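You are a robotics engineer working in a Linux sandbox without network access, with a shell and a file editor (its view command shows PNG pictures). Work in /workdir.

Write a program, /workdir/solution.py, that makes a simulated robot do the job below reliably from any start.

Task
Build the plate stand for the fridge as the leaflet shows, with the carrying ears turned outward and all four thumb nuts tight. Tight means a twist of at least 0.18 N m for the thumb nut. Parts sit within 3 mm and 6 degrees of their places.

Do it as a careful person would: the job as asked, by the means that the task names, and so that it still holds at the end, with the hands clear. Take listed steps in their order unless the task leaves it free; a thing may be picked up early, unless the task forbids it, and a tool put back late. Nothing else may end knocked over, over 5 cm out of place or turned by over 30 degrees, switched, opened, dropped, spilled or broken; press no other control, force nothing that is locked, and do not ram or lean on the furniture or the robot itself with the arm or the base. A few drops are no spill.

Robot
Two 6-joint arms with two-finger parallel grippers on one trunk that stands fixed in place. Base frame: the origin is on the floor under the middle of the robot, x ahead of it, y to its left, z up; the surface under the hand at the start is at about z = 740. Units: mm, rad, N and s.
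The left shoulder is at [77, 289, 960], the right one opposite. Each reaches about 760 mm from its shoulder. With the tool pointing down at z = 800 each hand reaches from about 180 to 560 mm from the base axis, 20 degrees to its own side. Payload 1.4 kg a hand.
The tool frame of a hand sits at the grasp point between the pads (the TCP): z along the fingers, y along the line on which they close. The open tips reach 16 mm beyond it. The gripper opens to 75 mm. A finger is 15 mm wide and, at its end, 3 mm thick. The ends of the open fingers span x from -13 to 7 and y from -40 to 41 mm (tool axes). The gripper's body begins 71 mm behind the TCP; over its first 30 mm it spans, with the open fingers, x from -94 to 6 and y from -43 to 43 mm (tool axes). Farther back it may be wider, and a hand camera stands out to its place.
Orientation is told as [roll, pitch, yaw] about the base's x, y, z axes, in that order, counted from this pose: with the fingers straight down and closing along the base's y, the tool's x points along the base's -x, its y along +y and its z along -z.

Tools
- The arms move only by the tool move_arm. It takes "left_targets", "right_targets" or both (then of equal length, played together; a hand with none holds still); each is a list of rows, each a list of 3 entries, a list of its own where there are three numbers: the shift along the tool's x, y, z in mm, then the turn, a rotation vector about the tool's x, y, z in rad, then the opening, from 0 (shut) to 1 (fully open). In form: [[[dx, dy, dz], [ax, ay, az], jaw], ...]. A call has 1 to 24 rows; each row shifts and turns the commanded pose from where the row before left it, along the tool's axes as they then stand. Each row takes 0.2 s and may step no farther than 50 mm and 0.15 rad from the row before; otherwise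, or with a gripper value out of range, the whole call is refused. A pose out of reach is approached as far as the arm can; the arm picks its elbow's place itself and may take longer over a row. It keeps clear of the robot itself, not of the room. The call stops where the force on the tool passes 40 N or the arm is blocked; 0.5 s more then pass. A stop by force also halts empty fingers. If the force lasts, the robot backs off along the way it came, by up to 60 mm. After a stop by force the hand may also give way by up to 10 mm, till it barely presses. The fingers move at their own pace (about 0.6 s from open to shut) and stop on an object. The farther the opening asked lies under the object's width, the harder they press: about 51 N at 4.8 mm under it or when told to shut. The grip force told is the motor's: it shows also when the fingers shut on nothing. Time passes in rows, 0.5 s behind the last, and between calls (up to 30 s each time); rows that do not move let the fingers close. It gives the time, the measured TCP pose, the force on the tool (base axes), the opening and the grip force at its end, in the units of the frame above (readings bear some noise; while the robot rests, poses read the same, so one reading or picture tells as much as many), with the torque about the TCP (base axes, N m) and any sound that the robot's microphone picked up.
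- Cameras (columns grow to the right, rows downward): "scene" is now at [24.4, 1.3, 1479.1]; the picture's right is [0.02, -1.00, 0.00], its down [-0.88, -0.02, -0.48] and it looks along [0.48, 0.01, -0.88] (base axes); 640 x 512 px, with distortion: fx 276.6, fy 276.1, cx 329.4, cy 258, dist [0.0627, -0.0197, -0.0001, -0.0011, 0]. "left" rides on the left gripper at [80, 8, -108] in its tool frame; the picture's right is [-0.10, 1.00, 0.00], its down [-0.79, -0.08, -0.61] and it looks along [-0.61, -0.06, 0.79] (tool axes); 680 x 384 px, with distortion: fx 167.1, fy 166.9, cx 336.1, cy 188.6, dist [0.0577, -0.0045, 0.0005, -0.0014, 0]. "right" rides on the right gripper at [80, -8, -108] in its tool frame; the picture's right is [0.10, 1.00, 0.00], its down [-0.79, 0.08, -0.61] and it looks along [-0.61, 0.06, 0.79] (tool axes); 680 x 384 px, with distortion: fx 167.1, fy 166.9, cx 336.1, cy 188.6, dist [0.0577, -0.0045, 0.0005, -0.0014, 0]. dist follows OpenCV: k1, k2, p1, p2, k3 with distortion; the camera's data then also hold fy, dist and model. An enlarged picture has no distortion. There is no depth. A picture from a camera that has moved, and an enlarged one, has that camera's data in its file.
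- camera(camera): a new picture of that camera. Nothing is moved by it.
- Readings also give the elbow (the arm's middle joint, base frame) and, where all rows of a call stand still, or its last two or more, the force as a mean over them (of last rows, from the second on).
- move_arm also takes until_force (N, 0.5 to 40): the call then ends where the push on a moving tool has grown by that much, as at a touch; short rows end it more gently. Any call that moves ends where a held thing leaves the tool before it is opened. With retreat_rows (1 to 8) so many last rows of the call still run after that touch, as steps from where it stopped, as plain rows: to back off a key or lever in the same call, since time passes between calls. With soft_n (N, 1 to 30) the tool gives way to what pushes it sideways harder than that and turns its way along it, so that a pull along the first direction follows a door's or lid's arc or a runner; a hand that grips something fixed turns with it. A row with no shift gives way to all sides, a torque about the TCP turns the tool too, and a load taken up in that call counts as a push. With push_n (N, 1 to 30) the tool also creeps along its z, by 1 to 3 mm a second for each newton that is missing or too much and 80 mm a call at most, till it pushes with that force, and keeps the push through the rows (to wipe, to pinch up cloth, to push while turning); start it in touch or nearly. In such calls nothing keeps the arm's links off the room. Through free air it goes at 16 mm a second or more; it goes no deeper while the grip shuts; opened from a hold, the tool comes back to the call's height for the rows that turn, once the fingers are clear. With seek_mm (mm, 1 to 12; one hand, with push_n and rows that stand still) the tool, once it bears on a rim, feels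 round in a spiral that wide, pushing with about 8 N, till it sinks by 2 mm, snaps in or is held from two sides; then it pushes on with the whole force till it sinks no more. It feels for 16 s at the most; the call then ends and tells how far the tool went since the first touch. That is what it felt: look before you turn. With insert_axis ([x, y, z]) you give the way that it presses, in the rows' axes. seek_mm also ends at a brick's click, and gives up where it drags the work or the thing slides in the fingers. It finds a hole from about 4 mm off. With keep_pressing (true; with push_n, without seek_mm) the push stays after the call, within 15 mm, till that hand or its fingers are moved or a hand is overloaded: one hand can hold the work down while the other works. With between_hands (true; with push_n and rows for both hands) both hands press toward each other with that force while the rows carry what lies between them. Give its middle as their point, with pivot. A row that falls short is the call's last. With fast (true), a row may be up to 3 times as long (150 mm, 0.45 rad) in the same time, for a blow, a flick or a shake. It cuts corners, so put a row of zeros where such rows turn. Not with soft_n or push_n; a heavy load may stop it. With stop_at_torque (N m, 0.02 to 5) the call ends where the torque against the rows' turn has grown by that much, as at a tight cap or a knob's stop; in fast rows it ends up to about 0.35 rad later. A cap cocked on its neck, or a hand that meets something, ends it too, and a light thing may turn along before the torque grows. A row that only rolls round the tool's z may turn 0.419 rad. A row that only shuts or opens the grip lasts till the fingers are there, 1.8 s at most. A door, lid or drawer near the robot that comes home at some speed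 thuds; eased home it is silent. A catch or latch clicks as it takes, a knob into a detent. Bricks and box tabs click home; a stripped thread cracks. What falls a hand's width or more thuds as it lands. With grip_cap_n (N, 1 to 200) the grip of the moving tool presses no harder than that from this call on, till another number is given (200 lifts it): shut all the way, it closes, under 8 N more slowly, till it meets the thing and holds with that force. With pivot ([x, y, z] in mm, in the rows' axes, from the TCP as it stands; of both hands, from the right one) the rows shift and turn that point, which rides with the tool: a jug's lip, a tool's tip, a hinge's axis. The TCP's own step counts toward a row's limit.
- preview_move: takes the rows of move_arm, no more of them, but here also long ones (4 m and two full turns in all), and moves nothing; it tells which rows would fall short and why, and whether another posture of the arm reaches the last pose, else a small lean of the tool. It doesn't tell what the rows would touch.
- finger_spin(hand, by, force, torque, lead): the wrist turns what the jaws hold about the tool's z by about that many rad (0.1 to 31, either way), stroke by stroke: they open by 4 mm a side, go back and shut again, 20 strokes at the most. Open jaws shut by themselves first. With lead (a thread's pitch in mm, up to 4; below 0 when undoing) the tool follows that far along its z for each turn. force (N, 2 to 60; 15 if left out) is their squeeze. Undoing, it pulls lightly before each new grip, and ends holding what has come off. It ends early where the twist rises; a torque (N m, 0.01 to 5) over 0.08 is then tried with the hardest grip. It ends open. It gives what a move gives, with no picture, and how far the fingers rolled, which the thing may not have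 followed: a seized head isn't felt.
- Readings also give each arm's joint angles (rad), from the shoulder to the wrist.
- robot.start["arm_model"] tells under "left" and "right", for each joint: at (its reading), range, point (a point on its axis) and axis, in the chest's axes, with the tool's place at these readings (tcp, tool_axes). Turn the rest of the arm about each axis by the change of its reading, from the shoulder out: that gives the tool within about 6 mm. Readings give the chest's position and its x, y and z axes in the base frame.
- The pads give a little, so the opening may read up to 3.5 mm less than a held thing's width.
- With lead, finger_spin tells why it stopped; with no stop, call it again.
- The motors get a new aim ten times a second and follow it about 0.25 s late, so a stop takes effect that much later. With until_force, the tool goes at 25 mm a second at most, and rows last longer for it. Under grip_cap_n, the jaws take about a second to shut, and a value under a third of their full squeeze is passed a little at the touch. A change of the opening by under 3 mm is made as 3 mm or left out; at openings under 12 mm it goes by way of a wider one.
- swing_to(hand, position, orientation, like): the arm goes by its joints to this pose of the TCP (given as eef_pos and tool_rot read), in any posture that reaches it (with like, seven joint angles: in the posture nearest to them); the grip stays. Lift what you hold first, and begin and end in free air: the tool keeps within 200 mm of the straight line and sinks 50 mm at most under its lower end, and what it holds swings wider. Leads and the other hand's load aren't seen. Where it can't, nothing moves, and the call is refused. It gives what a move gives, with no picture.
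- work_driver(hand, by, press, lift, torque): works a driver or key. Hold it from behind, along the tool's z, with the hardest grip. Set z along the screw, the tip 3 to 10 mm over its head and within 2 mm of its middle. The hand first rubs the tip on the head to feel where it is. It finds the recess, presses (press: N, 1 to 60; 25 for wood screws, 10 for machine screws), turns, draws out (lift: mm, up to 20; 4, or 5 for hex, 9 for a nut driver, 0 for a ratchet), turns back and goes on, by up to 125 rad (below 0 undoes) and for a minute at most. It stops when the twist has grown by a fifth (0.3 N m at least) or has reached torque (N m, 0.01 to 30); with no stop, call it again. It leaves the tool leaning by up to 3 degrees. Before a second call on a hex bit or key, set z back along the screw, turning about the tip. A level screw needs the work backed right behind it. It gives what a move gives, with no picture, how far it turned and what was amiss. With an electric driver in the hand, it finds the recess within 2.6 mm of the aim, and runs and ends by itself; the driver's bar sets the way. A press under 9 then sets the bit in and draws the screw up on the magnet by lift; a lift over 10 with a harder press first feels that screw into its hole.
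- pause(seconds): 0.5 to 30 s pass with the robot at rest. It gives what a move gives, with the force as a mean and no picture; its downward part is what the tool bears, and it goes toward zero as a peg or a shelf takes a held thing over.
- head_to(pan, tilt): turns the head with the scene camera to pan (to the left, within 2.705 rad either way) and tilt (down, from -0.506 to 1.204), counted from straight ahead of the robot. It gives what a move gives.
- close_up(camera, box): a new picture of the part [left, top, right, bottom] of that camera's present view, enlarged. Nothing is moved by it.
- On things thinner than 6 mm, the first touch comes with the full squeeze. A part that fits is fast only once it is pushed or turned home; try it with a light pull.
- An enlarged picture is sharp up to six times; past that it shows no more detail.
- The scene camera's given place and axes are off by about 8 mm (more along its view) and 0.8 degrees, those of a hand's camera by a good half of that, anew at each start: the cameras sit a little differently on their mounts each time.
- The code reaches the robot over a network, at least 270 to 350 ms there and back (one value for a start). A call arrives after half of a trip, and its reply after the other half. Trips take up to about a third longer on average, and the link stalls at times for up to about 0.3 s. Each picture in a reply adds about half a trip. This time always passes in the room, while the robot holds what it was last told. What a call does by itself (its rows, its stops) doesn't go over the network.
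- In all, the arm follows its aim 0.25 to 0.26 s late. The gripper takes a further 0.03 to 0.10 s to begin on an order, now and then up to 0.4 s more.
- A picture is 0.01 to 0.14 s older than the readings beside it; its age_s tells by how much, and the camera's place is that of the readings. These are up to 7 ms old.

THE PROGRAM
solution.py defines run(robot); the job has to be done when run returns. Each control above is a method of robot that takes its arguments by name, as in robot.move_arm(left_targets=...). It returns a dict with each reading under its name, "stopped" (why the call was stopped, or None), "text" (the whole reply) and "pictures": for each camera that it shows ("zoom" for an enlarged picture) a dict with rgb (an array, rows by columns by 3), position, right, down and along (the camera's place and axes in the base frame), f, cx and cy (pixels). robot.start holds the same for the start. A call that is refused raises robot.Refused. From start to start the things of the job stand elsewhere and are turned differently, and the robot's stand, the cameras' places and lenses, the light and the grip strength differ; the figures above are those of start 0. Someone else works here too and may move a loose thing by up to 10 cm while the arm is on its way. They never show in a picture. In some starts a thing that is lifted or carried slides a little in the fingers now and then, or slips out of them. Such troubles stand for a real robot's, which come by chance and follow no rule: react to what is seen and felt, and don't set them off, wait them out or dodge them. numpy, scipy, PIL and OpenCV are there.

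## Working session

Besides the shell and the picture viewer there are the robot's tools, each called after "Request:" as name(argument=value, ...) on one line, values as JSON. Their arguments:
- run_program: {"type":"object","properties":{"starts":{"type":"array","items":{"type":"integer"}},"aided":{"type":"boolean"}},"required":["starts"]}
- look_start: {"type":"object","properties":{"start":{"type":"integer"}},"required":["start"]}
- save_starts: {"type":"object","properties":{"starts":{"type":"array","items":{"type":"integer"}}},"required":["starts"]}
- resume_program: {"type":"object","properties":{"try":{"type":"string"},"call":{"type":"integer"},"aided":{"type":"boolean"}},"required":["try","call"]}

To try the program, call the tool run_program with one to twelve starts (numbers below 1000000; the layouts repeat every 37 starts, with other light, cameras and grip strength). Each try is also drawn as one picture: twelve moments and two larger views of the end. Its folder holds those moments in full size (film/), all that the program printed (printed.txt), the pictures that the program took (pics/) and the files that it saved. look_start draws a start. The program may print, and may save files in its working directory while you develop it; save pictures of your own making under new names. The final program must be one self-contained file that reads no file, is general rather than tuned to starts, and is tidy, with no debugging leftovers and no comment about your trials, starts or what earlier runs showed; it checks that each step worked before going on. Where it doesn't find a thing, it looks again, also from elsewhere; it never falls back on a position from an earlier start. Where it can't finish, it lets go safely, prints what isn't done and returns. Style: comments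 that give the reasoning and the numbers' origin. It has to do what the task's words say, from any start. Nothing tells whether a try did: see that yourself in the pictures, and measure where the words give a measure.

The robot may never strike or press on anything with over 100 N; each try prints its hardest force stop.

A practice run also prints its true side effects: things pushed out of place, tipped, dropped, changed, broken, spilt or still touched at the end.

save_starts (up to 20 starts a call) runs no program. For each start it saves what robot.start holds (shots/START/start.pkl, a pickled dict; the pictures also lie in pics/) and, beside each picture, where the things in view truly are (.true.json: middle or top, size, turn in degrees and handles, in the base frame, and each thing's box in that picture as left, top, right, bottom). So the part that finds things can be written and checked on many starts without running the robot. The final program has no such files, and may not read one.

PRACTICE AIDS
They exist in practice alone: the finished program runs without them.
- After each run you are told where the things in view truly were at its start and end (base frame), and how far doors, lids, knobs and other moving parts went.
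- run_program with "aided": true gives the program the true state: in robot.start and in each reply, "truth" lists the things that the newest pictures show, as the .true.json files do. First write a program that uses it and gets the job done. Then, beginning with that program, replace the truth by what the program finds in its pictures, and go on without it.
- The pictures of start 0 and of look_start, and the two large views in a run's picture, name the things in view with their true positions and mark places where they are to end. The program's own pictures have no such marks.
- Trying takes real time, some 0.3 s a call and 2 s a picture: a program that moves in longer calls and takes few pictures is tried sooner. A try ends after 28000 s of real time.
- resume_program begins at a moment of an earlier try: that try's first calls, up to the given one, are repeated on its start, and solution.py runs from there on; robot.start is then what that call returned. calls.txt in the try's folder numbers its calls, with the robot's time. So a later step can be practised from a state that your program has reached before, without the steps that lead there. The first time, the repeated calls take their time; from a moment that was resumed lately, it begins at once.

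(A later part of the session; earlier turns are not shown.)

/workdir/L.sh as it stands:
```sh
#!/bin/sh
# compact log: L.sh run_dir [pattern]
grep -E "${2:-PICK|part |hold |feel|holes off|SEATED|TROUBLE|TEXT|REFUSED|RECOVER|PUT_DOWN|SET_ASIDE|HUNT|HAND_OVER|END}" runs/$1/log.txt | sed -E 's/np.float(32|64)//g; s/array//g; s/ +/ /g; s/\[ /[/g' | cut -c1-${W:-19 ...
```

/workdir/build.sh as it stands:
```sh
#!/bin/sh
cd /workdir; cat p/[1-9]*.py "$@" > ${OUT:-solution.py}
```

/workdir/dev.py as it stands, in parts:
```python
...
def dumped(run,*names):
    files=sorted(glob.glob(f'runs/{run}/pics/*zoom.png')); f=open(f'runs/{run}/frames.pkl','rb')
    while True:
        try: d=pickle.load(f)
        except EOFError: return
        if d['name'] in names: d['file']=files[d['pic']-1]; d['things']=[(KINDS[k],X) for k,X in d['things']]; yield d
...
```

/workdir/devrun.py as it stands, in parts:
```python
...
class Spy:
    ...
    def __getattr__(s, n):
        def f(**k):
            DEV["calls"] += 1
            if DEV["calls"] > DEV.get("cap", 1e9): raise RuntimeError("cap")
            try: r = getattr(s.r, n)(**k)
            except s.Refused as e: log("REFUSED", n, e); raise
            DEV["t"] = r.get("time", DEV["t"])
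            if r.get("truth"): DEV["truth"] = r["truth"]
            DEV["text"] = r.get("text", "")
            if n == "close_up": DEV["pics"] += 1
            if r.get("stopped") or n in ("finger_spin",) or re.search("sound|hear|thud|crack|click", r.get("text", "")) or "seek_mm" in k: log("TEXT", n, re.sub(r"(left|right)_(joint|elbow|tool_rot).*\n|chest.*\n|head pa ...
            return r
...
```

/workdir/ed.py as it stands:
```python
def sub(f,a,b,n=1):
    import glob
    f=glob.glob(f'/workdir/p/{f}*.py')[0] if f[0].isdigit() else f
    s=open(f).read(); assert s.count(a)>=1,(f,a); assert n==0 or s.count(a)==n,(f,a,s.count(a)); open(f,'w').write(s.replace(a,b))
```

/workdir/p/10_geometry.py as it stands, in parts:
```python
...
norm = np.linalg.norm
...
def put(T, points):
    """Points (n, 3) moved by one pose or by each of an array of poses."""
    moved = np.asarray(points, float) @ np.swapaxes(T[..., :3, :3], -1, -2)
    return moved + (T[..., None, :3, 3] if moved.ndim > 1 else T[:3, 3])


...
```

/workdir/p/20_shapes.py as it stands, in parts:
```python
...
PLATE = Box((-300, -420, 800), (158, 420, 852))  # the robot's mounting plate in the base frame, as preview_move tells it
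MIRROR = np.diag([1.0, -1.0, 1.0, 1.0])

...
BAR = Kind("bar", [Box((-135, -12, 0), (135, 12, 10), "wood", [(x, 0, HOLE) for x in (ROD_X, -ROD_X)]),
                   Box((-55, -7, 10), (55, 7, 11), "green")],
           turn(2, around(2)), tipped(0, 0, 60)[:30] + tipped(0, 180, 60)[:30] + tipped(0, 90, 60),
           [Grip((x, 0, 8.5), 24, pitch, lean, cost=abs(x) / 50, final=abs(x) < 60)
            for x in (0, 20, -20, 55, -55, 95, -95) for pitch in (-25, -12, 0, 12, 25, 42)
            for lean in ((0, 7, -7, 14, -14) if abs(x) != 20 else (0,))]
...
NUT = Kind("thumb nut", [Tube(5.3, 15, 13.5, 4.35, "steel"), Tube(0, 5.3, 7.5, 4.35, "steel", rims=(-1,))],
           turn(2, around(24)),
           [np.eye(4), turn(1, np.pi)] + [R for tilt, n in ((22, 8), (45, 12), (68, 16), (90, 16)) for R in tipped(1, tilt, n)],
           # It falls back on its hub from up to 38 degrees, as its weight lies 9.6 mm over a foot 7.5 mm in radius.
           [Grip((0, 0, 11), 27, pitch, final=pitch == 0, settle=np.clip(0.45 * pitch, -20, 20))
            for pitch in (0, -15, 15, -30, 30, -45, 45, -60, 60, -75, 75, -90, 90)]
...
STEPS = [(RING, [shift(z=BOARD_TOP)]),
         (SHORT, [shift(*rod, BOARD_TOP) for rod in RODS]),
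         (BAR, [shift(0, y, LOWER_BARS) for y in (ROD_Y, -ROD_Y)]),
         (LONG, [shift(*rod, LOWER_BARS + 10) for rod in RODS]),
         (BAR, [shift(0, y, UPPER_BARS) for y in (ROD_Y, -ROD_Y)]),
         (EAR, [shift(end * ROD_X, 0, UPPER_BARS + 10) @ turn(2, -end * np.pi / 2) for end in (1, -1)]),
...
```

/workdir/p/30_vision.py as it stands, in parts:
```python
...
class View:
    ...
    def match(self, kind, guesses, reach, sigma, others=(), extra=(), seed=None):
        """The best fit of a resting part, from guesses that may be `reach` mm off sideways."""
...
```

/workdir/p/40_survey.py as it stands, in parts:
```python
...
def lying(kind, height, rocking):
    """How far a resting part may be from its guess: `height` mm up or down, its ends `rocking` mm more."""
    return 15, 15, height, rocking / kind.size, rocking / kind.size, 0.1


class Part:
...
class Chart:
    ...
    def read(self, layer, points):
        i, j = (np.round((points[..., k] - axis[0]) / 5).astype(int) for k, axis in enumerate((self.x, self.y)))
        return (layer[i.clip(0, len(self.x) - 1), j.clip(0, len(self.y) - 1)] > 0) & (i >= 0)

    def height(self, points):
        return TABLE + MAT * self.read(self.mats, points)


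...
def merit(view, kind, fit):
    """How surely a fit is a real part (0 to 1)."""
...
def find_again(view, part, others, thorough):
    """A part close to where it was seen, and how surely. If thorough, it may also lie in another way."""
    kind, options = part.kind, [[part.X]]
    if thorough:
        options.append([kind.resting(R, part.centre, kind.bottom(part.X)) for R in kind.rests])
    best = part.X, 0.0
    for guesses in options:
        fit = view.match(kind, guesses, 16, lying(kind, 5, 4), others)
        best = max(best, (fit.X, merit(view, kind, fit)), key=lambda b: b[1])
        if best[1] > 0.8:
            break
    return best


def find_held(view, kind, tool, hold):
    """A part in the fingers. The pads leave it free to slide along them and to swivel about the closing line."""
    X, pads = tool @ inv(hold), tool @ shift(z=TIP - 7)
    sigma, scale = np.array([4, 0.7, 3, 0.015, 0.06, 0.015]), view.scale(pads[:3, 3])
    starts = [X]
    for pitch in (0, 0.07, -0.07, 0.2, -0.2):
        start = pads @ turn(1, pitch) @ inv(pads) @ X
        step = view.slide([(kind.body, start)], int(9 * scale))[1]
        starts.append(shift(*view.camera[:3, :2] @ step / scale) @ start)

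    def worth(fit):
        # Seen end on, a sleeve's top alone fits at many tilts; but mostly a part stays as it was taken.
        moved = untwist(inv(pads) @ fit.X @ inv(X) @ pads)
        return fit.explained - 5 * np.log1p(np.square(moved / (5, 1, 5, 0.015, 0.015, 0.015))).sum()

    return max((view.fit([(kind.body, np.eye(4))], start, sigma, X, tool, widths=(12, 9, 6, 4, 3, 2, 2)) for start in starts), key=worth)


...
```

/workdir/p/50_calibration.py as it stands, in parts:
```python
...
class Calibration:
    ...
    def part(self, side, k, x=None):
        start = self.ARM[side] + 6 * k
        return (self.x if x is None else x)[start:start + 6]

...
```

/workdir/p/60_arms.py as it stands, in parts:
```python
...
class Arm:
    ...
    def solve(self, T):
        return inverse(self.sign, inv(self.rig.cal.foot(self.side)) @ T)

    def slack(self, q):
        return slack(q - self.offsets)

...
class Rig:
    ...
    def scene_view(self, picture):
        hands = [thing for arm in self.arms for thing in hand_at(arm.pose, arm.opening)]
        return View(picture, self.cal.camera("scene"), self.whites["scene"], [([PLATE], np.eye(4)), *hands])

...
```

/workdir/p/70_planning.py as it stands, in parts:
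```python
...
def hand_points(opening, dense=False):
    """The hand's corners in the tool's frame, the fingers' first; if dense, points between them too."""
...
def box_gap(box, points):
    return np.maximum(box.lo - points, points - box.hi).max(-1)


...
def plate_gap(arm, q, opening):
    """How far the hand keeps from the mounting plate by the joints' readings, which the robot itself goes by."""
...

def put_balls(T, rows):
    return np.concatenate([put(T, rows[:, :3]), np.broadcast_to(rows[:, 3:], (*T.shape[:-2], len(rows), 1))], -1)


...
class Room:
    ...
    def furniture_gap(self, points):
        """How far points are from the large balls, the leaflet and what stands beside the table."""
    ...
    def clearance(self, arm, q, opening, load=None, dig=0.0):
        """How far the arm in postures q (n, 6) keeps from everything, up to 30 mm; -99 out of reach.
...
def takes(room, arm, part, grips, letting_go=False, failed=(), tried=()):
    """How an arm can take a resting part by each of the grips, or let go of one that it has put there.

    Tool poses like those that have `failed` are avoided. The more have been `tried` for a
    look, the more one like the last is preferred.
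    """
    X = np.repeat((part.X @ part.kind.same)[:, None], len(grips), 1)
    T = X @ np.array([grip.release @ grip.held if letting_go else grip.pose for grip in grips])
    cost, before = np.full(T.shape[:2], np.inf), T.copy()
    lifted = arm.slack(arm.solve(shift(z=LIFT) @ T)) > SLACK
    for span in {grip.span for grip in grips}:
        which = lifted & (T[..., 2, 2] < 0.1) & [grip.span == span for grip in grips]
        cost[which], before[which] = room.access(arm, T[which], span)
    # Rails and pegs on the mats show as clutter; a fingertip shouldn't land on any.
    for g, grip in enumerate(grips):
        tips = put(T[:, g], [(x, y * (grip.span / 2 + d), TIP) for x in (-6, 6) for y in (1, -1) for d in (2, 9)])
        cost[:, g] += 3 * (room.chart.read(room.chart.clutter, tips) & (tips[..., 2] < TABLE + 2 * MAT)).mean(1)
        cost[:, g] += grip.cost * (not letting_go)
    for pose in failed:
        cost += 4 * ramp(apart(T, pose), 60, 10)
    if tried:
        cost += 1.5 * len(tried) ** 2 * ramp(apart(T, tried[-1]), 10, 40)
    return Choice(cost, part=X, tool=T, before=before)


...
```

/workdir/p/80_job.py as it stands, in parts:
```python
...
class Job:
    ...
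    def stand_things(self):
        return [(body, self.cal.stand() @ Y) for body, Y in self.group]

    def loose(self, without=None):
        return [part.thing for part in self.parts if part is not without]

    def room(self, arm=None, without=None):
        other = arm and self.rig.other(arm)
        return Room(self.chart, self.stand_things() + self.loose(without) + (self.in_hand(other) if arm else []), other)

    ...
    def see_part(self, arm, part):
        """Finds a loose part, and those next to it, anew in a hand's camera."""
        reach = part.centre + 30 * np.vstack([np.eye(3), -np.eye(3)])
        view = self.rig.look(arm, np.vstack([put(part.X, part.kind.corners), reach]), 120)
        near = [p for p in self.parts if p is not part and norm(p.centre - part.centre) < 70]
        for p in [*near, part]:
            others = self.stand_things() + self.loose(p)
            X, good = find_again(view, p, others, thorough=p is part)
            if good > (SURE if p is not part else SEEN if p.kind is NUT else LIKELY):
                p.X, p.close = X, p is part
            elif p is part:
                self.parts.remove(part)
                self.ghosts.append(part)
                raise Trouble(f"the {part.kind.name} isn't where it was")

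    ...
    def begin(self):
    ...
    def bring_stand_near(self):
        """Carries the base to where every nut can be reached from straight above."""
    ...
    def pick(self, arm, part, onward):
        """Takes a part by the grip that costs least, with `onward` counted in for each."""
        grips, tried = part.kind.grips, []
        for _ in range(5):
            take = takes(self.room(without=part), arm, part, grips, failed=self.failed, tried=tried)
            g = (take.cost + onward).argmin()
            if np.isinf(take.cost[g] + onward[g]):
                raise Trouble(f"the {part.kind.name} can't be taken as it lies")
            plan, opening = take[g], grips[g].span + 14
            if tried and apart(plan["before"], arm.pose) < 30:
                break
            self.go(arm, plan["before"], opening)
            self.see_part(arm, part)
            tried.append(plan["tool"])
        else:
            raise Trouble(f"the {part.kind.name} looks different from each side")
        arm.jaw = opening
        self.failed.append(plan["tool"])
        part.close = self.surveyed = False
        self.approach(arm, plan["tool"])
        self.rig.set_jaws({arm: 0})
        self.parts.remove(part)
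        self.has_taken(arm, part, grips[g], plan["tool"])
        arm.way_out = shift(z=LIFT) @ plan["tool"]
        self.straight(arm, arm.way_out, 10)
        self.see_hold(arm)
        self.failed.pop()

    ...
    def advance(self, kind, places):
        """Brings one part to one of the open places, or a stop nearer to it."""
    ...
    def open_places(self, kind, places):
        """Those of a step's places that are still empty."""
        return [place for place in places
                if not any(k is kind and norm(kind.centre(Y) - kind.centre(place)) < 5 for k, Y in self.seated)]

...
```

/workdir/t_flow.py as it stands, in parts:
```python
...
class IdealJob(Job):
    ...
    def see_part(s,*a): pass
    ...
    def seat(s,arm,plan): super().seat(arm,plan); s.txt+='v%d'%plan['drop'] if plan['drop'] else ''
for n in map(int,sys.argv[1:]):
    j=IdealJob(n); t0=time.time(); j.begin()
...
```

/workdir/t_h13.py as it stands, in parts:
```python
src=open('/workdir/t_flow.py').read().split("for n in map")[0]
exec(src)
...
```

View /tmp/m.png

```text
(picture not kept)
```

```bash
cd /workdir; cat p/30_*.py
```

```text
# ------------------------------------------------------------------------------------ vision

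def log_colours(rgb):
    """Per pixel: log red/green, log green/blue, log brightness. Light only shifts these."""
    L = np.log(cv2.GaussianBlur(rgb.astype(np.float32), (0, 0), 1.0) + 4)
    return np.dstack([L[..., 0] - L[..., 1], L[..., 1] - L[..., 2], L.mean(2)])


def table_colour(rgb):
    """The colour of the table, the largest orange thing in view; it serves as white balance."""
    F = log_colours(rgb)
    return np.median(F[(F[..., 0] > 0.12) & (F[..., 1] > 0.18)], axis=0)


def ramp(value, zero, one):
    return np.clip((value - zero) / (one - zero), 0, 1).astype(np.float32)


def frame_of(picture):
    u, _, v = np.linalg.svd(np.column_stack([picture[k] for k in ("right", "down", "along")]))
    T = shift(*picture["position"])
    T[:3, :3] = u @ v
    return T


def mosaic(tiles):
    """One picture from enlarged ones of the same camera, all of the same scale, left to right."""
    corners = np.round([(tiles[0]["cx"] - t["cx"], tiles[0]["cy"] - t["cy"]) for t in tiles])
    whole = dict(tiles[0], rgb=np.zeros((len(tiles[0]["rgb"]), int(corners[-1, 0]) + tiles[-1]["rgb"].shape[1], 3), np.uint8))
    for tile, (x, _) in zip(tiles, corners):
        k = whole["f"] / tile["f"]
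        M = np.array([[k, 0, whole["cx"] - k * tile["cx"]], [0, k, whole["cy"] - k * tile["cy"]]])
        moved = cv2.warpAffine(tile["rgb"], M, whole["rgb"].shape[1::-1], flags=cv2.INTER_CUBIC, borderMode=cv2.BORDER_REPLICATE)
        whole["rgb"][:, int(x) + 8 * (x > 0):] = moved[:, int(x) + 8 * (x > 0):]
    return whole


class Fit:
    """A fitted pose X, the share of its outline that lies on edges, and what the picture says
    about it: `info` is the inverse covariance of a small twist of `frame`."""

    def __init__(self, X, pixels=np.empty((0, 2)), on_edge=np.empty(0), info=None, frame=None):
        self.X, self.pixels, self.on_edge, self.info, self.frame = X, pixels, on_edge, info, frame
        self.count, self.good, self.colour = len(pixels), on_edge.sum() / max(len(pixels), 1), 0.0

    @property
    def explained(self):
        """The length of outline on edges less that off them, in cells of 8 pixels, so that no edge counts twice."""
        on, off = (len(np.unique(self.pixels[which] // 8, axis=0)) for which in (self.on_edge > 0.3, self.on_edge <= 0.3))
        return on - off


class View:
    """An undistorted picture with the camera's pose, and all that is measured in it."""

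    # Brightness and two colour differences: pine on the table differs in colour only.
    MIX = np.array([[0.33, 0.34, 0.33], [1.6, -1.6, 0], [0.6, 0.6, -1.2]], np.float32)

    def __init__(self, picture, camera, white, screens=()):
        self.rgb, self.camera, self.screens = picture["rgb"], camera, list(screens)
        self.f, self.c = picture["f"], np.array([picture["cx"], picture["cy"]])
        self.size = np.array(self.rgb.shape[1::-1])
        # The root evens out edge strength between light and dark things.
        soft = cv2.GaussianBlur(self.rgb.astype(np.float32), (0, 0), 0.8)
        self.image = 20 * np.sqrt(soft + 8) @ self.MIX.T
        self.slopes = [cv2.Sobel(self.image, -1, d, 1 - d, scale=1 / 8) for d in (1, 0)]
        self.noise = max(1.0, np.median(norm(np.dstack(self.slopes)[::4, ::4], axis=2)))
        self.free = np.ones(self.rgb.shape[:2], np.float32)
        for body, X in self.screens:
            self.free[self.silhouette(body, X, 2)] = 0
        self.colours = self.classify(white)
        self.strength = None

    def classify(self, white):
        """How much each pixel looks like each material (0 to 1). The limits lie half way
        between the materials' measured colours, counted from that of the table."""
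        red, yellow, light = np.moveaxis(log_colours(self.rgb) - white, 2, 0)
        wood = ramp(red, -0.14, -0.08) * ramp(yellow, -0.18, -0.10) * ramp(red, 0.2, 0.12)
        if wood.mean() > 0.05:
            light = light - np.clip(np.median(light[wood > 0.5]), -0.3, 0.3)
        # The light falls off across the table by as much as white differs from the mats.
        plain = wood * ramp(yellow, 0.10, 0.03) * self.free
        total, weight = (cv2.GaussianBlur(cv2.resize(m, None, fx=1 / 8, fy=1 / 8, interpolation=cv2.INTER_AREA), (0, 0), 12)
                         for m in (plain * light, plain))
        lighting = cv2.resize(total / (weight + 0.03), light.shape[::-1])
        green = ramp(red, -0.40, -0.52)
        grey = ramp(yellow, -0.12, -0.20) * (1 - green)
        # Steel is only 0.1 warmer than the mats, so it is counted from the coldest large grey thing in view.
        warmth = cv2.GaussianBlur(red + yellow, (0, 0), 1.5)
        cold = warmth[(grey * self.free > 0.9) & (light < 0) & (light > -1.3)]
        mat = np.clip(np.percentile(cold, 25), -0.7, -0.55) if len(cold) > 0.03 * grey.size else -0.62
        maps = dict(wood=wood, green=green, grey=grey, pine=wood * ramp(yellow, 0.03, 0.10),
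                    steel=grey * ramp(warmth - mat, 0.035, 0.065),
                    white=grey * ramp(light - lighting, -0.14, 0.12), black=ramp(light, -0.7, -1.0) * (1 - green))
        return {name: m * self.free for name, m in maps.items()}

    def move(self, change):
        """Takes the camera, and the hand that it rides on, to be elsewhere."""
        self.camera, self.screens = change @ self.camera, [(body, change @ X) for body, X in self.screens]

    def pixels(self, points):
        local = put(inv(self.camera), points)
        return self.c + self.f * local[..., :2] / np.maximum(local[..., 2:], 1.0)

    def ground(self, pixels, height):
        """Where the rays through the pixels meet the level plane at that height."""
        rays = np.insert((np.asarray(pixels) - self.c) / self.f, 2, 1, axis=-1) @ self.camera[:3, :3].T
        return self.camera[:3, 3] + rays * (height - self.camera[2, 3]) / np.minimum(rays[..., 2:], -1e-3)

    def scale(self, point):
        """Pixels per mm at a point."""
        return self.f / max(put(inv(self.camera), point)[2], 20.0)

    def inside(self, pixels, rim=4):
        return ((pixels >= rim) & (pixels < self.size - 1 - rim)).all(-1)

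    def read(self, image, pixels):
        u = np.clip(np.round(pixels), 0, self.size - 1).astype(int)
        return image[u[..., 1], u[..., 0]]

    def silhouette(self, body, X, grow=0):
        mask = np.zeros(self.rgb.shape[:2], np.uint8)
        for solid in body:
            u = np.clip(self.pixels(put(X, solid.corners)), -5000, 5000)
            if body is RING.body:
                for rim in np.split(u, 2):
                    cv2.polylines(mask, [np.int32(rim)], True, 1, 1 + int(16 * self.scale(X[:3, 3])))
            else:
                cv2.fillConvexPoly(mask, cv2.convexHull(np.int32(np.round(u))), 1)
        return cv2.dilate(mask, np.ones((2 * grow + 1,) * 2)) > 0

    def hidden(self, points, things, grow):
        return hidden(self.camera[:3, 3], points, things, grow)

    def overlapping(self, things, point, radius):
        """The things that come within `radius` mm of the line of sight to a point."""
        eye = self.camera[:3, 3]
        return [(body, X) for body, X in things
                if any((norm(np.cross(put(X, s.corners.mean(0)) - eye, unit(point - eye)))
                        < radius + norm(np.ptp(s.corners, axis=0)) / 2) for s in body)]

    def outline(self, things, others=(), gap=5):
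        """Visible edge points of things [(body, pose)], `gap` pixels apart: where they are, their
        pixels, and the edge's normals in the picture."""
        points, tangents = [], []
        for body, X in things:
            eye = put(inv(X), self.camera[:3, 3])
            step = gap / self.scale(put(X, body[0].corners.mean(0)))
            P, T = map(np.vstack, zip(*[e for solid in body for e in solid.edges(eye, step)]))
            points.append(put(X, P))
            tangents.append(T @ X[:3, :3].T)
        P, T = np.vstack(points), np.vstack(tangents)
        keep = self.inside(self.pixels(P))
        P, T = P[keep], T[keep]
        keep = ~self.hidden(P, things, -0.15) & ~self.hidden(P, [*self.screens, *others], 0.8)
        P, T = P[keep], T[keep]
        u = self.pixels(P)
        t = self.pixels(P + 0.01 * T) - u
        return P, u, t[:, ::-1] * [1, -1] / (norm(t, axis=1, keepdims=True) + 1e-12)

    def seek(self, u, n, width):
        """The offset along each normal to the likeliest edge, and a weight for it."""
        steps = np.arange(-width - 2, width + 3)
        profile = 0
        for aside in (-2, 0, 2):
            grid = np.float32(u[:, None] + steps[:, None] * n[:, None] + aside * (n[:, ::-1] * [1, -1])[:, None])
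            profile = profile + cv2.remap(self.image, grid, None, cv2.INTER_LINEAR, borderMode=cv2.BORDER_REPLICATE)
        slope = norm(profile[:, 2:] - profile[:, :-2], axis=2) / 6
        mid, steps = slope[:, 1:-1], steps[2:-2]
        peak = (mid >= slope[:, :-2]) & (mid > slope[:, 2:])
        j = (np.sqrt(mid) * peak * np.exp(-0.5 * (steps / (0.8 * width)) ** 2)).argmax(1)
        i = np.arange(len(u))
        a, b, c = slope[i, j], slope[i, j + 1], slope[i, j + 2]
        offset = steps[j] + peak[i, j] * 0.5 * (a - c) / np.minimum(a - 2 * b + c, -1e-6)
        return offset, peak[i, j] * ramp(b / self.noise, 0.7, 3)

    def fit(self, parts, X, sigma, prior=None, axes=np.eye(4), others=(), widths=(6, 4, 3, 2, 2)):
        """Moves X till the outline of the rigid group `parts` [(body, pose in X)] lies on edges.

        `sigma` is how far it is expected from `prior`: three shifts and three turns along `axes`.
        """
        prior = X if prior is None else prior
        frame = axes.copy()
        frame[:3, 3] = put(prior @ parts[0][1], parts[0][0][0].corners.mean(0))
        stiff = np.diag(1 / np.square(sigma))
        for width in widths:
            P, u, n = self.outline([(body, X @ Y) for body, Y in parts], others)
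            if len(P) < 12:
                return Fit(X)
            offset, weight = self.seek(u, n, width)
            Q = put(inv(self.camera), P)
            pull = self.f / Q[:, 2:] * np.column_stack([n, -(n * Q[:, :2] / Q[:, 2:]).sum(1)])
            pull = pull @ self.camera[:3, :3].T @ frame[:3, :3]
            J = np.hstack([pull, np.cross(put(inv(frame), P), pull)])
            gone, x = untwist(inv(frame) @ X @ inv(prior) @ frame), np.zeros(6)
            for noise in np.array([0.6, 0.45, 0.3]) * width:
                w = weight / (1 + ((offset - J @ x) / noise) ** 2) ** 2 / max(noise, 1) ** 2
                info = J.T @ (J * w[:, None])
                x = np.linalg.solve(info + stiff, J.T @ (w * offset) - stiff @ gone)
            X = frame @ twist(x) @ inv(frame) @ X
        near = max(0.8, 0.3 * self.scale(frame[:3, 3]))  # bevels move an edge by some 0.3 mm
        return Fit(X, u, (abs(offset - J @ x) < near) * ramp(weight, 0.15, 0.55), info, frame)

    def paint(self, things, others=()):
        """Pixels that the things' spots fall on, by colour."""
        solids = [([solid], X) for body, X in things for solid in body]
        out = {}
        for i, ((solid,), X) in enumerate(solids):
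            if solid.colour:
                P = put(X, solid.spots[::1 + len(solid.spots) // 40])
                rest = [s for j, s in enumerate(solids) if j != i and s[0][0].colour != solid.colour]
                u = self.pixels(P[~self.hidden(P, [*rest, *self.screens, *others], 1.5)])
                out.setdefault(solid.colour, []).extend(u[self.inside(u)])
        return {colour: np.array(u) for colour, u in out.items() if u}

    def coloured(self, things, others=()):
        """The share of the things' area that has the right colour, by the worst of their colours."""
        shares = [self.read(self.colours[c], u).mean() for c, u in self.paint(things, others).items() if len(u) > 2]
        return min(shares, default=0.0)

    def slide(self, things, reach, seed=None):
        """The shift in pixels, up to `reach`, at which outline and colours match best, and how well.

        With a seed, only shifts count at which the things cover that pixel.
        """
        if self.strength is None:
            gx, gy = (cv2.GaussianBlur(g, (0, 0), 0.8) for g in self.slopes)
            M = np.array([norm(gx * np.cos(a) + gy * np.sin(a), axis=2) for a in around(16)[:8]])
            M = np.sqrt(np.minimum(M / 10, 1)) * self.free
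            self.strength = [cv2.GaussianBlur(np.float32(m), (0, 0), 1.0) for m in (M - 0.7 * M.mean(0)).clip(0) * 2]

        def mean_crop(images, pixels):
            total = np.zeros((2 * reach + 1,) * 2, np.float32)
            for image, (x, y) in zip(images, (np.round(pixels).astype(int) - reach).tolist()):
                crop = image[max(y, 0):y + 2 * reach + 1, max(x, 0):x + 2 * reach + 1]
                total[max(-y, 0):max(-y, 0) + crop.shape[0], max(-x, 0):max(-x, 0) + crop.shape[1]] += crop
            return total / len(pixels)

        _, u, n = self.outline(things, gap=7)
        if len(u) < 12:
            return 0.0, np.zeros(2)
        bins = np.round(np.arctan2(n[:, 1], n[:, 0]) * 8 / np.pi).astype(int) % 8
        score = mean_crop([self.strength[k] for k in bins], u)
        if seed is not None:
            score += cv2.fillConvexPoly(np.zeros_like(score), cv2.convexHull(np.int32(np.round(seed - u)) + reach), 1) - 1
        paint = self.paint(things)
        for colour, u in paint.items():
            score += 0.5 / len(paint) * mean_crop(itertools.repeat(self.colours[colour]), u)
        y, x = np.unravel_index(score.argmax(), score.shape)
        return score[y, x], np.array([x, y]) - reach

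    def match(self, kind, guesses, reach, sigma, others=(), extra=(), seed=None):
        """The best fit of a resting part, from guesses that may be `reach` mm off sideways."""
        parts = [(kind.body, np.eye(4)), *extra]
        others = self.overlapping(others, kind.centre(guesses[0]), kind.size + reach)
        tried = []
        for X in guesses:
            centre = kind.centre(X)
            score, step = self.slide([(body, X @ Y) for body, Y in parts], int(min(reach * self.scale(centre), 150)), seed)
            tried.append((score, shift(*(self.ground(self.pixels(centre) + step, centre[2]) - centre)) @ X))
        # The larger the thing, the farther its ends lie off when its middle is right.
        widths = [w for w in (12, 10, 8, 6) if w < 0.13 * kind.size * self.scale(centre)] + [4, 3, 2, 2]
        fits = [self.fit(parts, X, sigma, others=others, widths=widths) for _, X in sorted(tried, key=lambda t: -t[0])[:4]]
        for fit in fits:
            fit.colour = self.coloured([(body, fit.X @ Y) for body, Y in parts], others)
        return max(fits, key=lambda fit: fit.good + 0.5 * fit.colour)
```

```bash
cd /workdir; export OMP_NUM_THREADS=1; cat > t_n14.py <<'EOF'
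src=open('/workdir/t_flow.py').read().split("for n in map")[0]
exec(src)
d=list(dumped('023_start14','part'))[0]
j=IdealJob(14); j.parts=[Part(k,X) for k,X in d['things']]; p=min(j.parts,key=lambda p:norm(p.centre-(229,-463,757))); print(p.centre,p.X[:3,2],j.chart.sides,j.chart.height(p.centre))
arm=j.arms[1]; room=j.room(without=p)
print(takes(room,arm,p,NUT.grips).cost)
for g,gr in enumerate(NUT.grips[:13]):
    T=p.X@NUT.same@gr.pose; k=T[:,2,2].argsort()[:1]; q=arm.solve(T[k]); pts=put(T[k],hand_points(41))
    print(g,T[k,2,2],arm.slack(q),room.clearance(arm,q,41,dig=9),room.furniture_gap(pts).min(),plate_gap(arm,np.nan_to_num(q),41),(pts[...,2]-j.chart.height(pts)).min())
EOF
python3 t_n14.py; python3 - <<'EOF'
import cv2
im=cv2.imread('/workdir/runs/023_start14/film/04_'+[f for f in __import__('os').listdir('/workdir/runs/023_start14/film') if f.startswith('04_')][0][3:]); cv2.imwrite('/tmp/m.png',im)
EOF
```

```text
[ 229.28 -462.8   757.65] [-0.02 -1.    0.03] [-630.  565.] 740.0
[ inf  inf  inf  inf  inf  inf  inf  inf  inf 5.37 3.58 4.32 4.   2.78 1.35  inf  inf  inf  inf 2.89]
0 [-0.03] [-0.54] [-99.] 16.96782794323542 [42.81] -74.70969928794375
1 [-0.29] [-0.93] [-99.] 10.48761067994053 [42.85] -50.108469381003715
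2 [-0.29] [-0.22] [-99.] 4.2821661044608845 [42.85] -55.06871931462251
3 [-0.53] [-0.79] [-99.] 1.138314113372985 [42.84] -12.55046585012144
4 [-0.53] [0.09] [-93.15] 3.441688764983155 [42.89] -30.486304690188604
5 [-0.73] [-0.63] [-99.] 3.860357180206961 [16.55] 7.710395154911225
6 [-0.73] [0.38] [-62.23] 14.50367306653277 [42.91] -2.637706346936284
7 [-0.88] [-0.46] [-99.] 18.468237143826627 [16.09] 8.123413726467447
8 [-0.88] [0.65] [-35.99] 36.71426305975274 [42.91] 8.123413726467447
9 [-0.97] [-0.28] [-99.] 43.966451125374306 [17.] 9.18261081150365
10 [-0.97] [0.84] [3.01] 60.187226581431105 [38.29] 9.18261081150365
11 [-1.] [-0.1] [-99.] 77.63646015897814 [18.15] 10.401318723248323
12 [-1.] [0.67] [19.4] 85.610113987908 [30.09] 10.401318723248323
```

View /tmp/m.png

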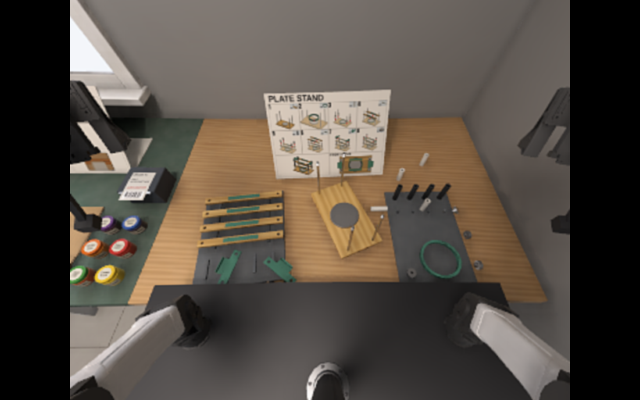

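```bash
cd /workdir; export OMP_NUM_THREADS=1; python3 - <<'EOF'
exec(open('ed.py').read())
sub('40','''    best = part.X, 0.0
    for guesses in options:
        fit = view.match(kind, guesses, 16, lying(kind, 5, 4), others)
        best = max(best, (fit.X, merit(view, kind, fit)), key=lambda b: b[1])
''','''    best = part.X, 0.0
    for guesses in options:
        fit = view.match(kind, guesses, 16, lying(kind, 5, 4), others)
        good = merit(view, kind, fit)
        # A bar's outline is much the same either way up, so to be turned over it has to fit clearly better.
        if good > best[1] + 0.15 * (kind is BAR and fit.X[:3, 2] @ part.X[:3, 2] < 0.7):
            best = fit.X, good
''')
sub('40','''start, sigma, X, tool, widths=(12, 9, 6, 4, 3, 2, 2)) for start in starts), key=worth)''','''start, sigma, X, tool, [MOUNT], (12, 9, 6, 4, 3, 2, 2)) for start in starts), key=worth)''')
sub('20','''MIRROR =''','''MOUNT = [PLATE], np.eye(4)
MIRROR =''')
sub('60','''[([PLATE], np.eye(4)), *hands]''','''[MOUNT, *hands]''')
sub('70','''def put_balls(T, rows):''','''def behind_plate(arm, T, point):
    """For tool poses T: whether the mounting plate hides a point on the table from the hand's camera, or nearly."""
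    eye = (T @ arm.rig.cal.mounts[arm.side])[..., :3, 3]
    share = ((eye[..., 2:] - PLATE.hi[2]) / np.maximum(eye[..., 2:] - point[2], 1)).clip(0)
    return box_gap(PLATE, eye + share * (point - eye)) < 10


def put_balls(T, rows):''')
sub('70','''    for pose in failed:''','''    cost += 3 * behind_plate(arm, before, part.centre)
    for pose in failed:''')
sub('80','''            self.see_part(arm, part)
            tried''','''            if not behind_plate(arm, arm.pose, part.centre):
                self.see_part(arm, part)
            tried''')
sub('80','''            others = self.stand_things() + self.loose(p)''','''            others = [MOUNT, *self.stand_things(), *self.loose(p)]''')
EOF
cat > t_n14.py <<'EOF'
src=open('/workdir/t_flow.py').read().split("for n in map")[0]
exec(src)
d=list(dumped('023_start14','part'))[0]
j=IdealJob(14); j.begin(); j.bring_stand_near(); j.parts=[Part(k,X) for k,X in d['things'] if k is NUT]; j.seated=[(k,Y) for k,pl in STEPS[:6] for Y in pl]
for _ in range(10):
    if not j.open_places(*STEPS[6]): break
    j.advance(*STEPS[6])
print(j.txt)
EOF
python3 t_n14.py
```

```text
A thumb nut is tight, with a twist of 1.00 N m or more.
A thumb nut is tight, with a twist of 1.00 N m or more.
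A thumb nut is tight, with a twist of 1.00 N m or more.
A thumb nut is tight, with a twist of 1.00 N m or more.
 thR0[0.6] thR0[1.1] thR0[1.0] thR130 HO(425,10,1093)>(380,240,748) thL0[1.1]
```

```bash
cd /workdir; sed -i 's/DEV.get("cap", 1e9)/DEV.get("cap", 1200)/' devrun.py; ./build.sh devrun.py; python3 -m pyflakes solution.py 2>/dev/null | head; python3 -c "import ast;ast.parse(open('solution.py').read())"; df -h /workdir | tail -1
```

```text
/dev/vda        252G  5.0G   77G   7% /
```

Request:
run_program(starts=[20,21,22,23])

```text
start 20: the program ran to its end; ended at 2136 s after 772 calls; force stops 0; side effects: none; picture: runs/024_start20/film.png
truly, at the start (base frame, mm): plate stand base middle [469.0, 19.0, 836.0], turned 112.0 degrees; plate ring middle [346.0, -349.0, 755.0], turned 64.0 degrees; plate bar middle [422.0, 349.0, 762.0], turned -90.0 degrees; plate bar middle [476.0, 349.0, 762.0], turned -90.0 degrees; plate bar middle [530.0, 349.0, 762.0], turned -90.0 degrees; plate bar middle [584.0, 350.0, 762.0], turned -90.0 degrees; carrying ear middle [336.0, 421.0, 764.0], turned -90.0 degrees; carrying ear middle [336.0, 277.0, 764.0], turned -90.0 degrees; short sleeve middle [525.0, -199.0, 777.0], turned -90.0 degrees; long sleeve middle [585.0, -199.0, 787.0], turned -90.0 degrees; short sleeve middle [692.0, -203.0, 769.0], turned -22.0 degrees; long sleeve middle [585.0, -253.0, 787.0], turned -90.0 degrees; short sleeve middle [636.0, -278.0, 769.0], turned -175.0 degrees; long sleeve middle [585.0, -307.0, 787.0], turned -90.0 degrees; short sleeve middle [764.0, -240.0, 769.0], turned 79.0 degrees; long sleeve middle [585.0, -361.0, 787.0], turned -90.0 degrees
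truly, at the end (base frame, mm): plate stand base middle [333.0, 16.0, 836.0], turned 81.0 degrees; plate ring middle [334.0, 16.0, 765.0], turned -139.0 degrees; plate bar middle [289.0, 23.0, 822.0], turned 81.0 degrees; plate bar middle [289.0, 24.0, 910.0], turned 81.0 degrees; plate bar middle [377.0, 8.0, 822.0], turned 80.0 degrees; plate bar middle [378.0, 7.0, 910.0], turned -99.0 degrees; carrying ear middle [354.0, 144.0, 922.0], turned 170.0 degrees; carrying ear middle [311.0, -113.0, 922.0], turned -10.0 degrees; short sleeve middle [268.0, -95.0, 787.0], turned 83.0 degrees; long sleeve middle [396.0, 126.0, 865.0], turned -39.0 degrees; short sleeve middle [397.0, 127.0, 787.0], turned 20.0 degrees; long sleeve middle [308.0, 142.0, 865.0], turned -9.0 degrees; short sleeve middle [358.0, -110.0, 787.0], turned -94.0 degrees; long sleeve middle [358.0, -110.0, 865.0], turned -69.0 degrees; short sleeve middle [308.0, 141.0, 787.0], turned 159.0 degrees; long sleeve middle [269.0, -95.0, 865.0], turned -24.0 degrees
A thumb nut is tight, with a twist of 0.28 N m or more.
A thumb nut is tight, with a twist of 0.28 N m or more.
A thumb nut is tight, with a twist of 0.28 N m or more.
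A thumb nut is tight, with a twist of 0.30 N m or more.
The plate stand is built, and its four thumb nuts are tight.

start 21: the program ran to its end; ended at 917 s after 315 calls; force stops 0; side effects: none; picture: runs/024_start21/film.png
truly, at the start (base frame, mm): plate stand base middle [404.0, 25.0, 836.0], turned -92.0 degrees; plate ring middle [238.0, -222.0, 755.0], turned -95.0 degrees; plate bar middle [170.0, 248.0, 751.0], turned 89.0 degrees; plate bar middle [377.0, 318.0, 762.0], turned -91.0 degrees; plate bar middle [431.0, 317.0, 762.0], turned -91.0 degrees; plate bar middle [561.0, 350.0, 746.0], turned 87.0 degrees; carrying ear middle [238.0, 392.0, 764.0], turned -91.0 degrees; carrying ear middle [264.0, 223.0, 764.0], turned 88.0 degrees; short sleeve middle [568.0, -140.0, 769.0], turned 173.0 degrees; long sleeve middle [485.0, -199.0, 787.0], turned -90.0 degrees; short sleeve middle [481.0, -139.0, 769.0], turned 178.0 degrees; long sleeve middle [485.0, -253.0, 787.0], turned -90.0 degrees; short sleeve middle [511.0, -87.0, 769.0], turned -156.0 degrees; long sleeve middle [485.0, -307.0, 787.0], turned -90.0 degrees; short sleeve middle [569.0, -363.0, 769.0], turned -118.0 degrees; long sleeve middle [485.0, -361.0, 787.0], turned -90.0 degrees
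truly, at the end (base frame, mm): plate stand base middle [313.0, 20.0, 836.0], turned -82.0 degrees; plate ring middle [314.0, 21.0, 765.0], turned -149.0 degrees; plate bar middle [377.0, 318.0, 762.0], turned -91.0 degrees; plate bar middle [431.0, 317.0, 762.0], turned -91.0 degrees; plate bar middle [561.0, 350.0, 746.0], turned 87.0 degrees; carrying ear middle [238.0, 392.0, 764.0], turned -91.0 degrees; carrying ear middle [264.0, 223.0, 764.0], turned 88.0 degrees; short sleeve middle [251.0, 132.0, 845.0], turned -20.0 degrees; long sleeve middle [485.0, -199.0, 787.0], turned -90.0 degrees; short sleeve middle [286.0, -106.0, 787.0], turned -9.0 degrees; long sleeve middle [485.0, -253.0, 787.0], turned -90.0 degrees; short sleeve middle [251.0, 132.0, 787.0], turned 15.0 degrees; long sleeve middle [485.0, -307.0, 787.0], turned -90.0 degrees; short sleeve middle [376.0, -93.0, 787.0], turned 145.0 degrees; long sleeve middle [485.0, -361.0, 787.0], turned -90.0 degrees; thumb nut middle [371.0, -151.0, 753.0], turned -178.0 degrees
Not finished, as the short sleeve gets no nearer to its place. Still to fit: 2 x short sleeve, 2 x bar, 4 x long sleeve, 2 x bar, 2 x ear, 4 x thumb nut.

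start 22: the program ran to its end; ended at 1052 s after 401 calls; force stops 0; side effects: stand ear1 is still touched; picture: runs/024_start22/film.png
truly, at the start (base frame, mm): plate stand base middle [346.0, 103.0, 836.0], turned -176.0 degrees; plate ring middle [271.0, -305.0, 754.0], turned 137.0 degrees; plate bar middle [348.0, 424.0, 762.0], turned -87.0 degrees; plate bar middle [402.0, 426.0, 762.0], turned -87.0 degrees; plate bar middle [456.0, 429.0, 762.0], turned -87.0 degrees; plate bar middle [600.0, 452.0, 755.0], turned -39.0 degrees; carrying ear middle [216.0, 511.0, 760.0], turned -75.0 degrees; carrying ear middle [252.0, 334.0, 764.0], turned 68.0 degrees; short sleeve middle [451.0, -76.0, 777.0], turned 178.0 degrees; long sleeve middle [485.0, -99.0, 787.0], turned -90.0 degrees; short sleeve middle [460.0, -9.0, 769.0], turned -71.0 degrees; long sleeve middle [485.0, -153.0, 787.0], turned -90.0 degrees; short sleeve middle [593.0, -178.0, 769.0], turned -111.0 degrees; long sleeve middle [485.0, -207.0, 787.0], turned -90.0 degrees; short sleeve middle [613.0, -223.0, 769.0], turned 140.0 degrees; long sleeve middle [485.0, -261.0, 787.0], turned -90.0 degrees
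truly, at the end (base frame, mm): plate stand base middle [302.0, 124.0, 836.0], turned -94.0 degrees; plate ring middle [303.0, 124.0, 765.0], turned 0.0 degrees; plate bar middle [347.0, 120.0, 822.0], turned 86.0 degrees; plate bar middle [258.0, 128.0, 822.0], turned 86.0 degrees; plate bar middle [257.0, 127.0, 910.0], turned 86.0 degrees; plate bar middle [347.0, 121.0, 910.0], turned -94.0 degrees; carrying ear middle [312.0, 254.0, 922.0], turned 176.0 degrees; carrying ear middle [294.0, -8.0, 945.0], turned -4.0 degrees; short sleeve middle [249.0, 8.0, 787.0], turned 33.0 degrees; long sleeve middle [249.0, 8.0, 865.0], turned -4.0 degrees; short sleeve middle [355.0, 241.0, 787.0], turned 177.0 degrees; long sleeve middle [356.0, 239.0, 865.0], turned -93.0 degrees; short sleeve middle [266.0, 247.0, 787.0], turned -69.0 degrees; long sleeve middle [339.0, 1.0, 865.0], turned -34.0 degrees; short sleeve middle [339.0, 0.0, 787.0], turned -177.0 degrees; long sleeve middle [266.0, 246.0, 865.0], turned -34.0 degrees
^^^^^
  File "solution.py", line 1976, in see_stand
    self.take_in_stand(arm.side, arm.read, view, fit)
    ~~~~~~~~~~~~~~~~~~^^^^^^^^^^^^^^^^^^^^^^^^^^^^^^^
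  File "solution.py", line 1892, in take_in_stand
    if not self.cal.saw_stand(name, q, view.camera, fit):
           ~~~~~~~~~~~~~~~~~~^^^^^^^^^^^^^^^^^^^^^^^^^^^
  File "solution.py", line 998, in saw_stand
    noise = np.linalg.inv(0.2 * fit.info + np.diag([1e-4] * 3 + [1] * 3)) + np.diag(np.square([0.3] * 3 + [0.001] * 3))
                          ~~~~^~~~~~~~~~
TypeError: unsupported operand type(s) for *: 'float' and 'NoneType'

start 23: the program ran to its end; ended at 1452 s after 528 calls; force stops 0; side effects: none; picture: runs/024_start23/film.png
truly, at the start (base frame, mm): plate stand base middle [386.0, 11.0, 836.0], turned -93.0 degrees; plate ring middle [257.0, -325.0, 755.0], turned 22.0 degrees; plate bar middle [315.0, 326.0, 762.0], turned -95.0 degrees; plate bar middle [368.0, 321.0, 762.0], turned -95.0 degrees; plate bar middle [422.0, 317.0, 762.0], turned -95.0 degrees; plate bar middle [476.0, 312.0, 762.0], turned -95.0 degrees; carrying ear middle [220.0, 395.0, 762.0], turned 135.0 degrees; carrying ear middle [209.0, 191.0, 757.0], turned 56.0 degrees; short sleeve middle [512.0, -116.0, 769.0], turned 34.0 degrees; long sleeve middle [485.0, -199.0, 787.0], turned -90.0 degrees; short sleeve middle [555.0, -267.0, 769.0], turned 116.0 degrees; long sleeve middle [485.0, -253.0, 787.0], turned -90.0 degrees; short sleeve middle [589.0, -330.0, 769.0], turned 168.0 degrees; long sleeve middle [485.0, -307.0, 787.0], turned -90.0 degrees; short sleeve middle [647.0, -299.0, 769.0], turned -97.0 degrees; long sleeve middle [485.0, -361.0, 787.0], turned -90.0 degrees
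truly, at the end (base frame, mm): plate stand base middle [332.0, 7.0, 836.0], turned -94.0 degrees; plate ring middle [333.0, 7.0, 765.0], turned -14.0 degrees; plate bar middle [378.0, 3.0, 910.0], turned 86.0 degrees; plate bar middle [288.0, 9.0, 822.0], turned 86.0 degrees; plate bar middle [378.0, 3.0, 822.0], turned 86.0 degrees; plate bar middle [288.0, 10.0, 910.0], turned 86.0 degrees; carrying ear middle [342.0, 136.0, 922.0], turned 176.0 degrees; carrying ear middle [497.0, 87.0, 748.0], turned -89.0 degrees; short sleeve middle [370.0, -116.0, 787.0], turned -165.0 degrees; long sleeve middle [295.0, 130.0, 865.0], turned -20.0 degrees; short sleeve middle [295.0, 130.0, 787.0], turned 129.0 degrees; long sleeve middle [385.0, 123.0, 865.0], turned -50.0 degrees; short sleeve middle [279.0, -110.0, 787.0], turned -167.0 degrees; long sleeve middle [370.0, -116.0, 865.0], turned -50.0 degrees; short sleeve middle [385.0, 123.0, 787.0], turned -99.0 degrees; long sleeve middle [280.0, -111.0, 865.0], turned -51.0 degrees
Not finished, as the base isn't where it was. Still to fit: 1 x ear, 4 x thumb nut.
```

```bash
cd /workdir; for s in 20 21 22 23; do echo "== $s"; W=150 ./L.sh 024_start$s "TROUBLE|TEXT|REFUSED|END|Traceback|HAND_OVER|SEATED NOT" | tail -n 32; done
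```

```text
== 20
[150 t396] TROUBLE in pick the short sleeve can't be taken as it lies [0.93 0.93 0.33 0.16 0.1 ]
[168 t448] TEXT STRAYED right [2.3 26.82 -30.43 30.64 7.2 2.27] [-0.01 1.26 0.66 0.2 1.11 -0.22] time: 448.1 | left_eef_pos: [334.4, 403.3, 1187.3] | 
[357 t891] TEXT STRAYED left [2.76 17.83 -33.86 12.48 8.46 4.26] [-0.08 1.14 0.62 1.3 1.78 1.49] time: 891.3 | left_eef_pos: [587.1, 332.6, 837.7] | l
[363 t901] TROUBLE in pick the bar isn't in the hand as it should be [0.99]
[370 t926] TEXT STRAYED left [1.94 30.88 -27.56 25.69 -13.66 -7.6 ] [-0.11 0.97 0.93 1.06 1.36 -1.66] time: 925.5 | left_eef_pos: [594.0, 365.3, 844.7
[496 t1335] TEXT TIGHTEN most 0.28 at 1.60 [-121.53 43.69 176.47]
[558 t1503] TEXT TIGHTEN most 0.28 at 1.65 [-120.86 -45.67 177.54]
[582 t1564] TROUBLE in pick the thumb nut isn't in the hand as it should be [0.93]
[672 t1839] TEXT TIGHTEN most 0.28 at -0.55 [119.35 44.37 178.08]
[691 t1908] TEXT move_arm time: 1907.5 | left_eef_pos: [335.4, 400.7, 1182.8] | left_contact_force: [0.3, 0.3, 0.3] | left_wrist_torque: [0.01, 0.0, 0
[691 t1908] TROUBLE in travel a move was stopped: stopped in row 10 (right hand): the held thing left the tool; the commanded pose is now the measured
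[705 t1943] HAND_OVER
[709 t1972] TEXT STRAYED left [1.45 -16.31 7.78 91.41 -22.38 -71.2 ] [0.39 0.18 2.16 -1.2 0.22 0.71] time: 1971.5 | left_eef_pos: [341.8, 1.8, 1097.8]
[765 t2126] TEXT TIGHTEN most 0.30 at 1.65 [117.48 -45.37 178.04]
[772 t2134] END cpu 529 300 pics
== 21
[94 t260] SEATED NOT short sleeve good 0.13 n 289 [-0.41 -0.61 158.95 0.22 0.45 -0.05] 
[121 t335] SEATED NOT short sleeve good 0.22 n 244 [0.83 -0.64 159.37 -0.09 -0.24 0.07] 
[122 t345] TEXT STRAYED right [0.54 -14.64 24.22 -43.77 -3.29 12.68] [0.12 -0.01 2.54 0.24 0.73 -1.87] time: 344.8 | left_eef_pos: [334.1, 401.6, 1168
[148 t402] SEATED NOT short sleeve good 0.13 n 259 [-0.01 0.76 159.88 0.06 0.06 -0.01] 
[148 t402] TROUBLE in lower the short sleeve isn't in its place [1. 0.13]
[175 t484] SEATED NOT short sleeve good 0.08 n 277 [-0.05 0.37 159.73 0.16 0.05 -0.01] 
[175 t484] TROUBLE in lower the short sleeve isn't in its place [0. 0.08]
[230 t658] TROUBLE in make_available no short sleeve can be found and taken []
[237 t697] TEXT STRAYED right [-4.54 -30.67 22.84 -20.61 -8.58 2.17] [0.22 0.7 1.44 0.96 1.58 1.56] time: 697.0 | left_eef_pos: [331.6, 401.4, 1162.2]
[246 t722] TEXT STRAYED left [-3.49 21.65 -26.08 -0.35 -9.62 -6.81] [0.27 0.95 0.99 1.24 1.58 0.52] time: 721.7 | left_eef_pos: [475.1, 163.4, 841.2] 
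[289 t834] TROUBLE in make_available no short sleeve can be found and taken []
[311 t910] TROUBLE GIVE UP the short sleeve gets no nearer to its place
[315 t915] END cpu 282 133 pics
== 22
[63 t187] TEXT move_arm time: 187.3 | left_eef_pos: [338.1, 403.3, 1184.3] | left_contact_force: [-0.6, 0.1, -0.2] | left_wrist_torque: [0.01, 0.0, 0.
[63 t187] TROUBLE in straight a move was stopped: stopped in row 14 (right hand): the held thing left the tool; the commanded pose is now the measured
[67 t200] TEXT STRAYED right [-3.06 -19.83 29.67 -24.33 4.62 6.41] [-0.42 -0.54 1.76 0.78 1.45 0. ] time: 199.5 | left_eef_pos: [338.0, 403.5, 1184.0]
[83 t260] TEXT STRAYED left [0.19 12.75 -6.79 -1.23 30.53 -21.9 ] [0.96 0.84 1.29 0.93 1.98 -1.61] time: 260.0 | left_eef_pos: [421.3, -28.7, 848.7] |
[401 t1051] Traceback (most recent call last):
[401 t1051] END cpu 285 160 pics
== 23
[396 t964] TEXT STRAYED left [-5.4 -26.89 34.39 -26.49 12.87 -8.34] [1.09 0.77 0.86 1.21 1.97 0.99] time: 963.8 | left_eef_pos: [317.2, -130.2, 955.6]
[399 t966] TROUBLE in see_stand the base isn't where it was [0.17 0.15 0.16 0.13 0.26 0.15]
[421 t1040] TROUBLE in see_stand the base isn't where it was [0.33 0.15 0.16 0.14 0.25 0.12]
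[439 t1110] TEXT STRAYED left [0.67 17.11 -27.19 6.78 6.43 1.97] [1.11 0.79 0.76 1.33 1.98 1.01] time: 1110.5 | left_eef_pos: [308.5, -124.1, 972.6] |
[445 t1136] TROUBLE in see_stand the base isn't where it was [0.28 0.15 0.17 0.11 0.14 0.15]
[467 t1206] TROUBLE in see_stand the base isn't where it was [0.32 0.15 0.17 0.15 0.28 0.12]
[490 t1303] TROUBLE in see_stand the base isn't where it was [0.3 0.13 0.22 0.12 0.14 0.13]
[513 t1398] TEXT STRAYED left [1.17 -31.31 36.18 -29.29 12.05 -6.06] [1.1 0.79 0.82 1.25 1.97 0.99] time: 1398.0 | left_eef_pos: [315.2, -129.5, 956.9
[516 t1401] TROUBLE in see_stand the base isn't where it was [0.27 0.16 0.15 0.12 0.25 0.13]
[516 t1401] TROUBLE GIVE UP the base isn't where it was
[528 t1452] END cpu 484 206 pics
```

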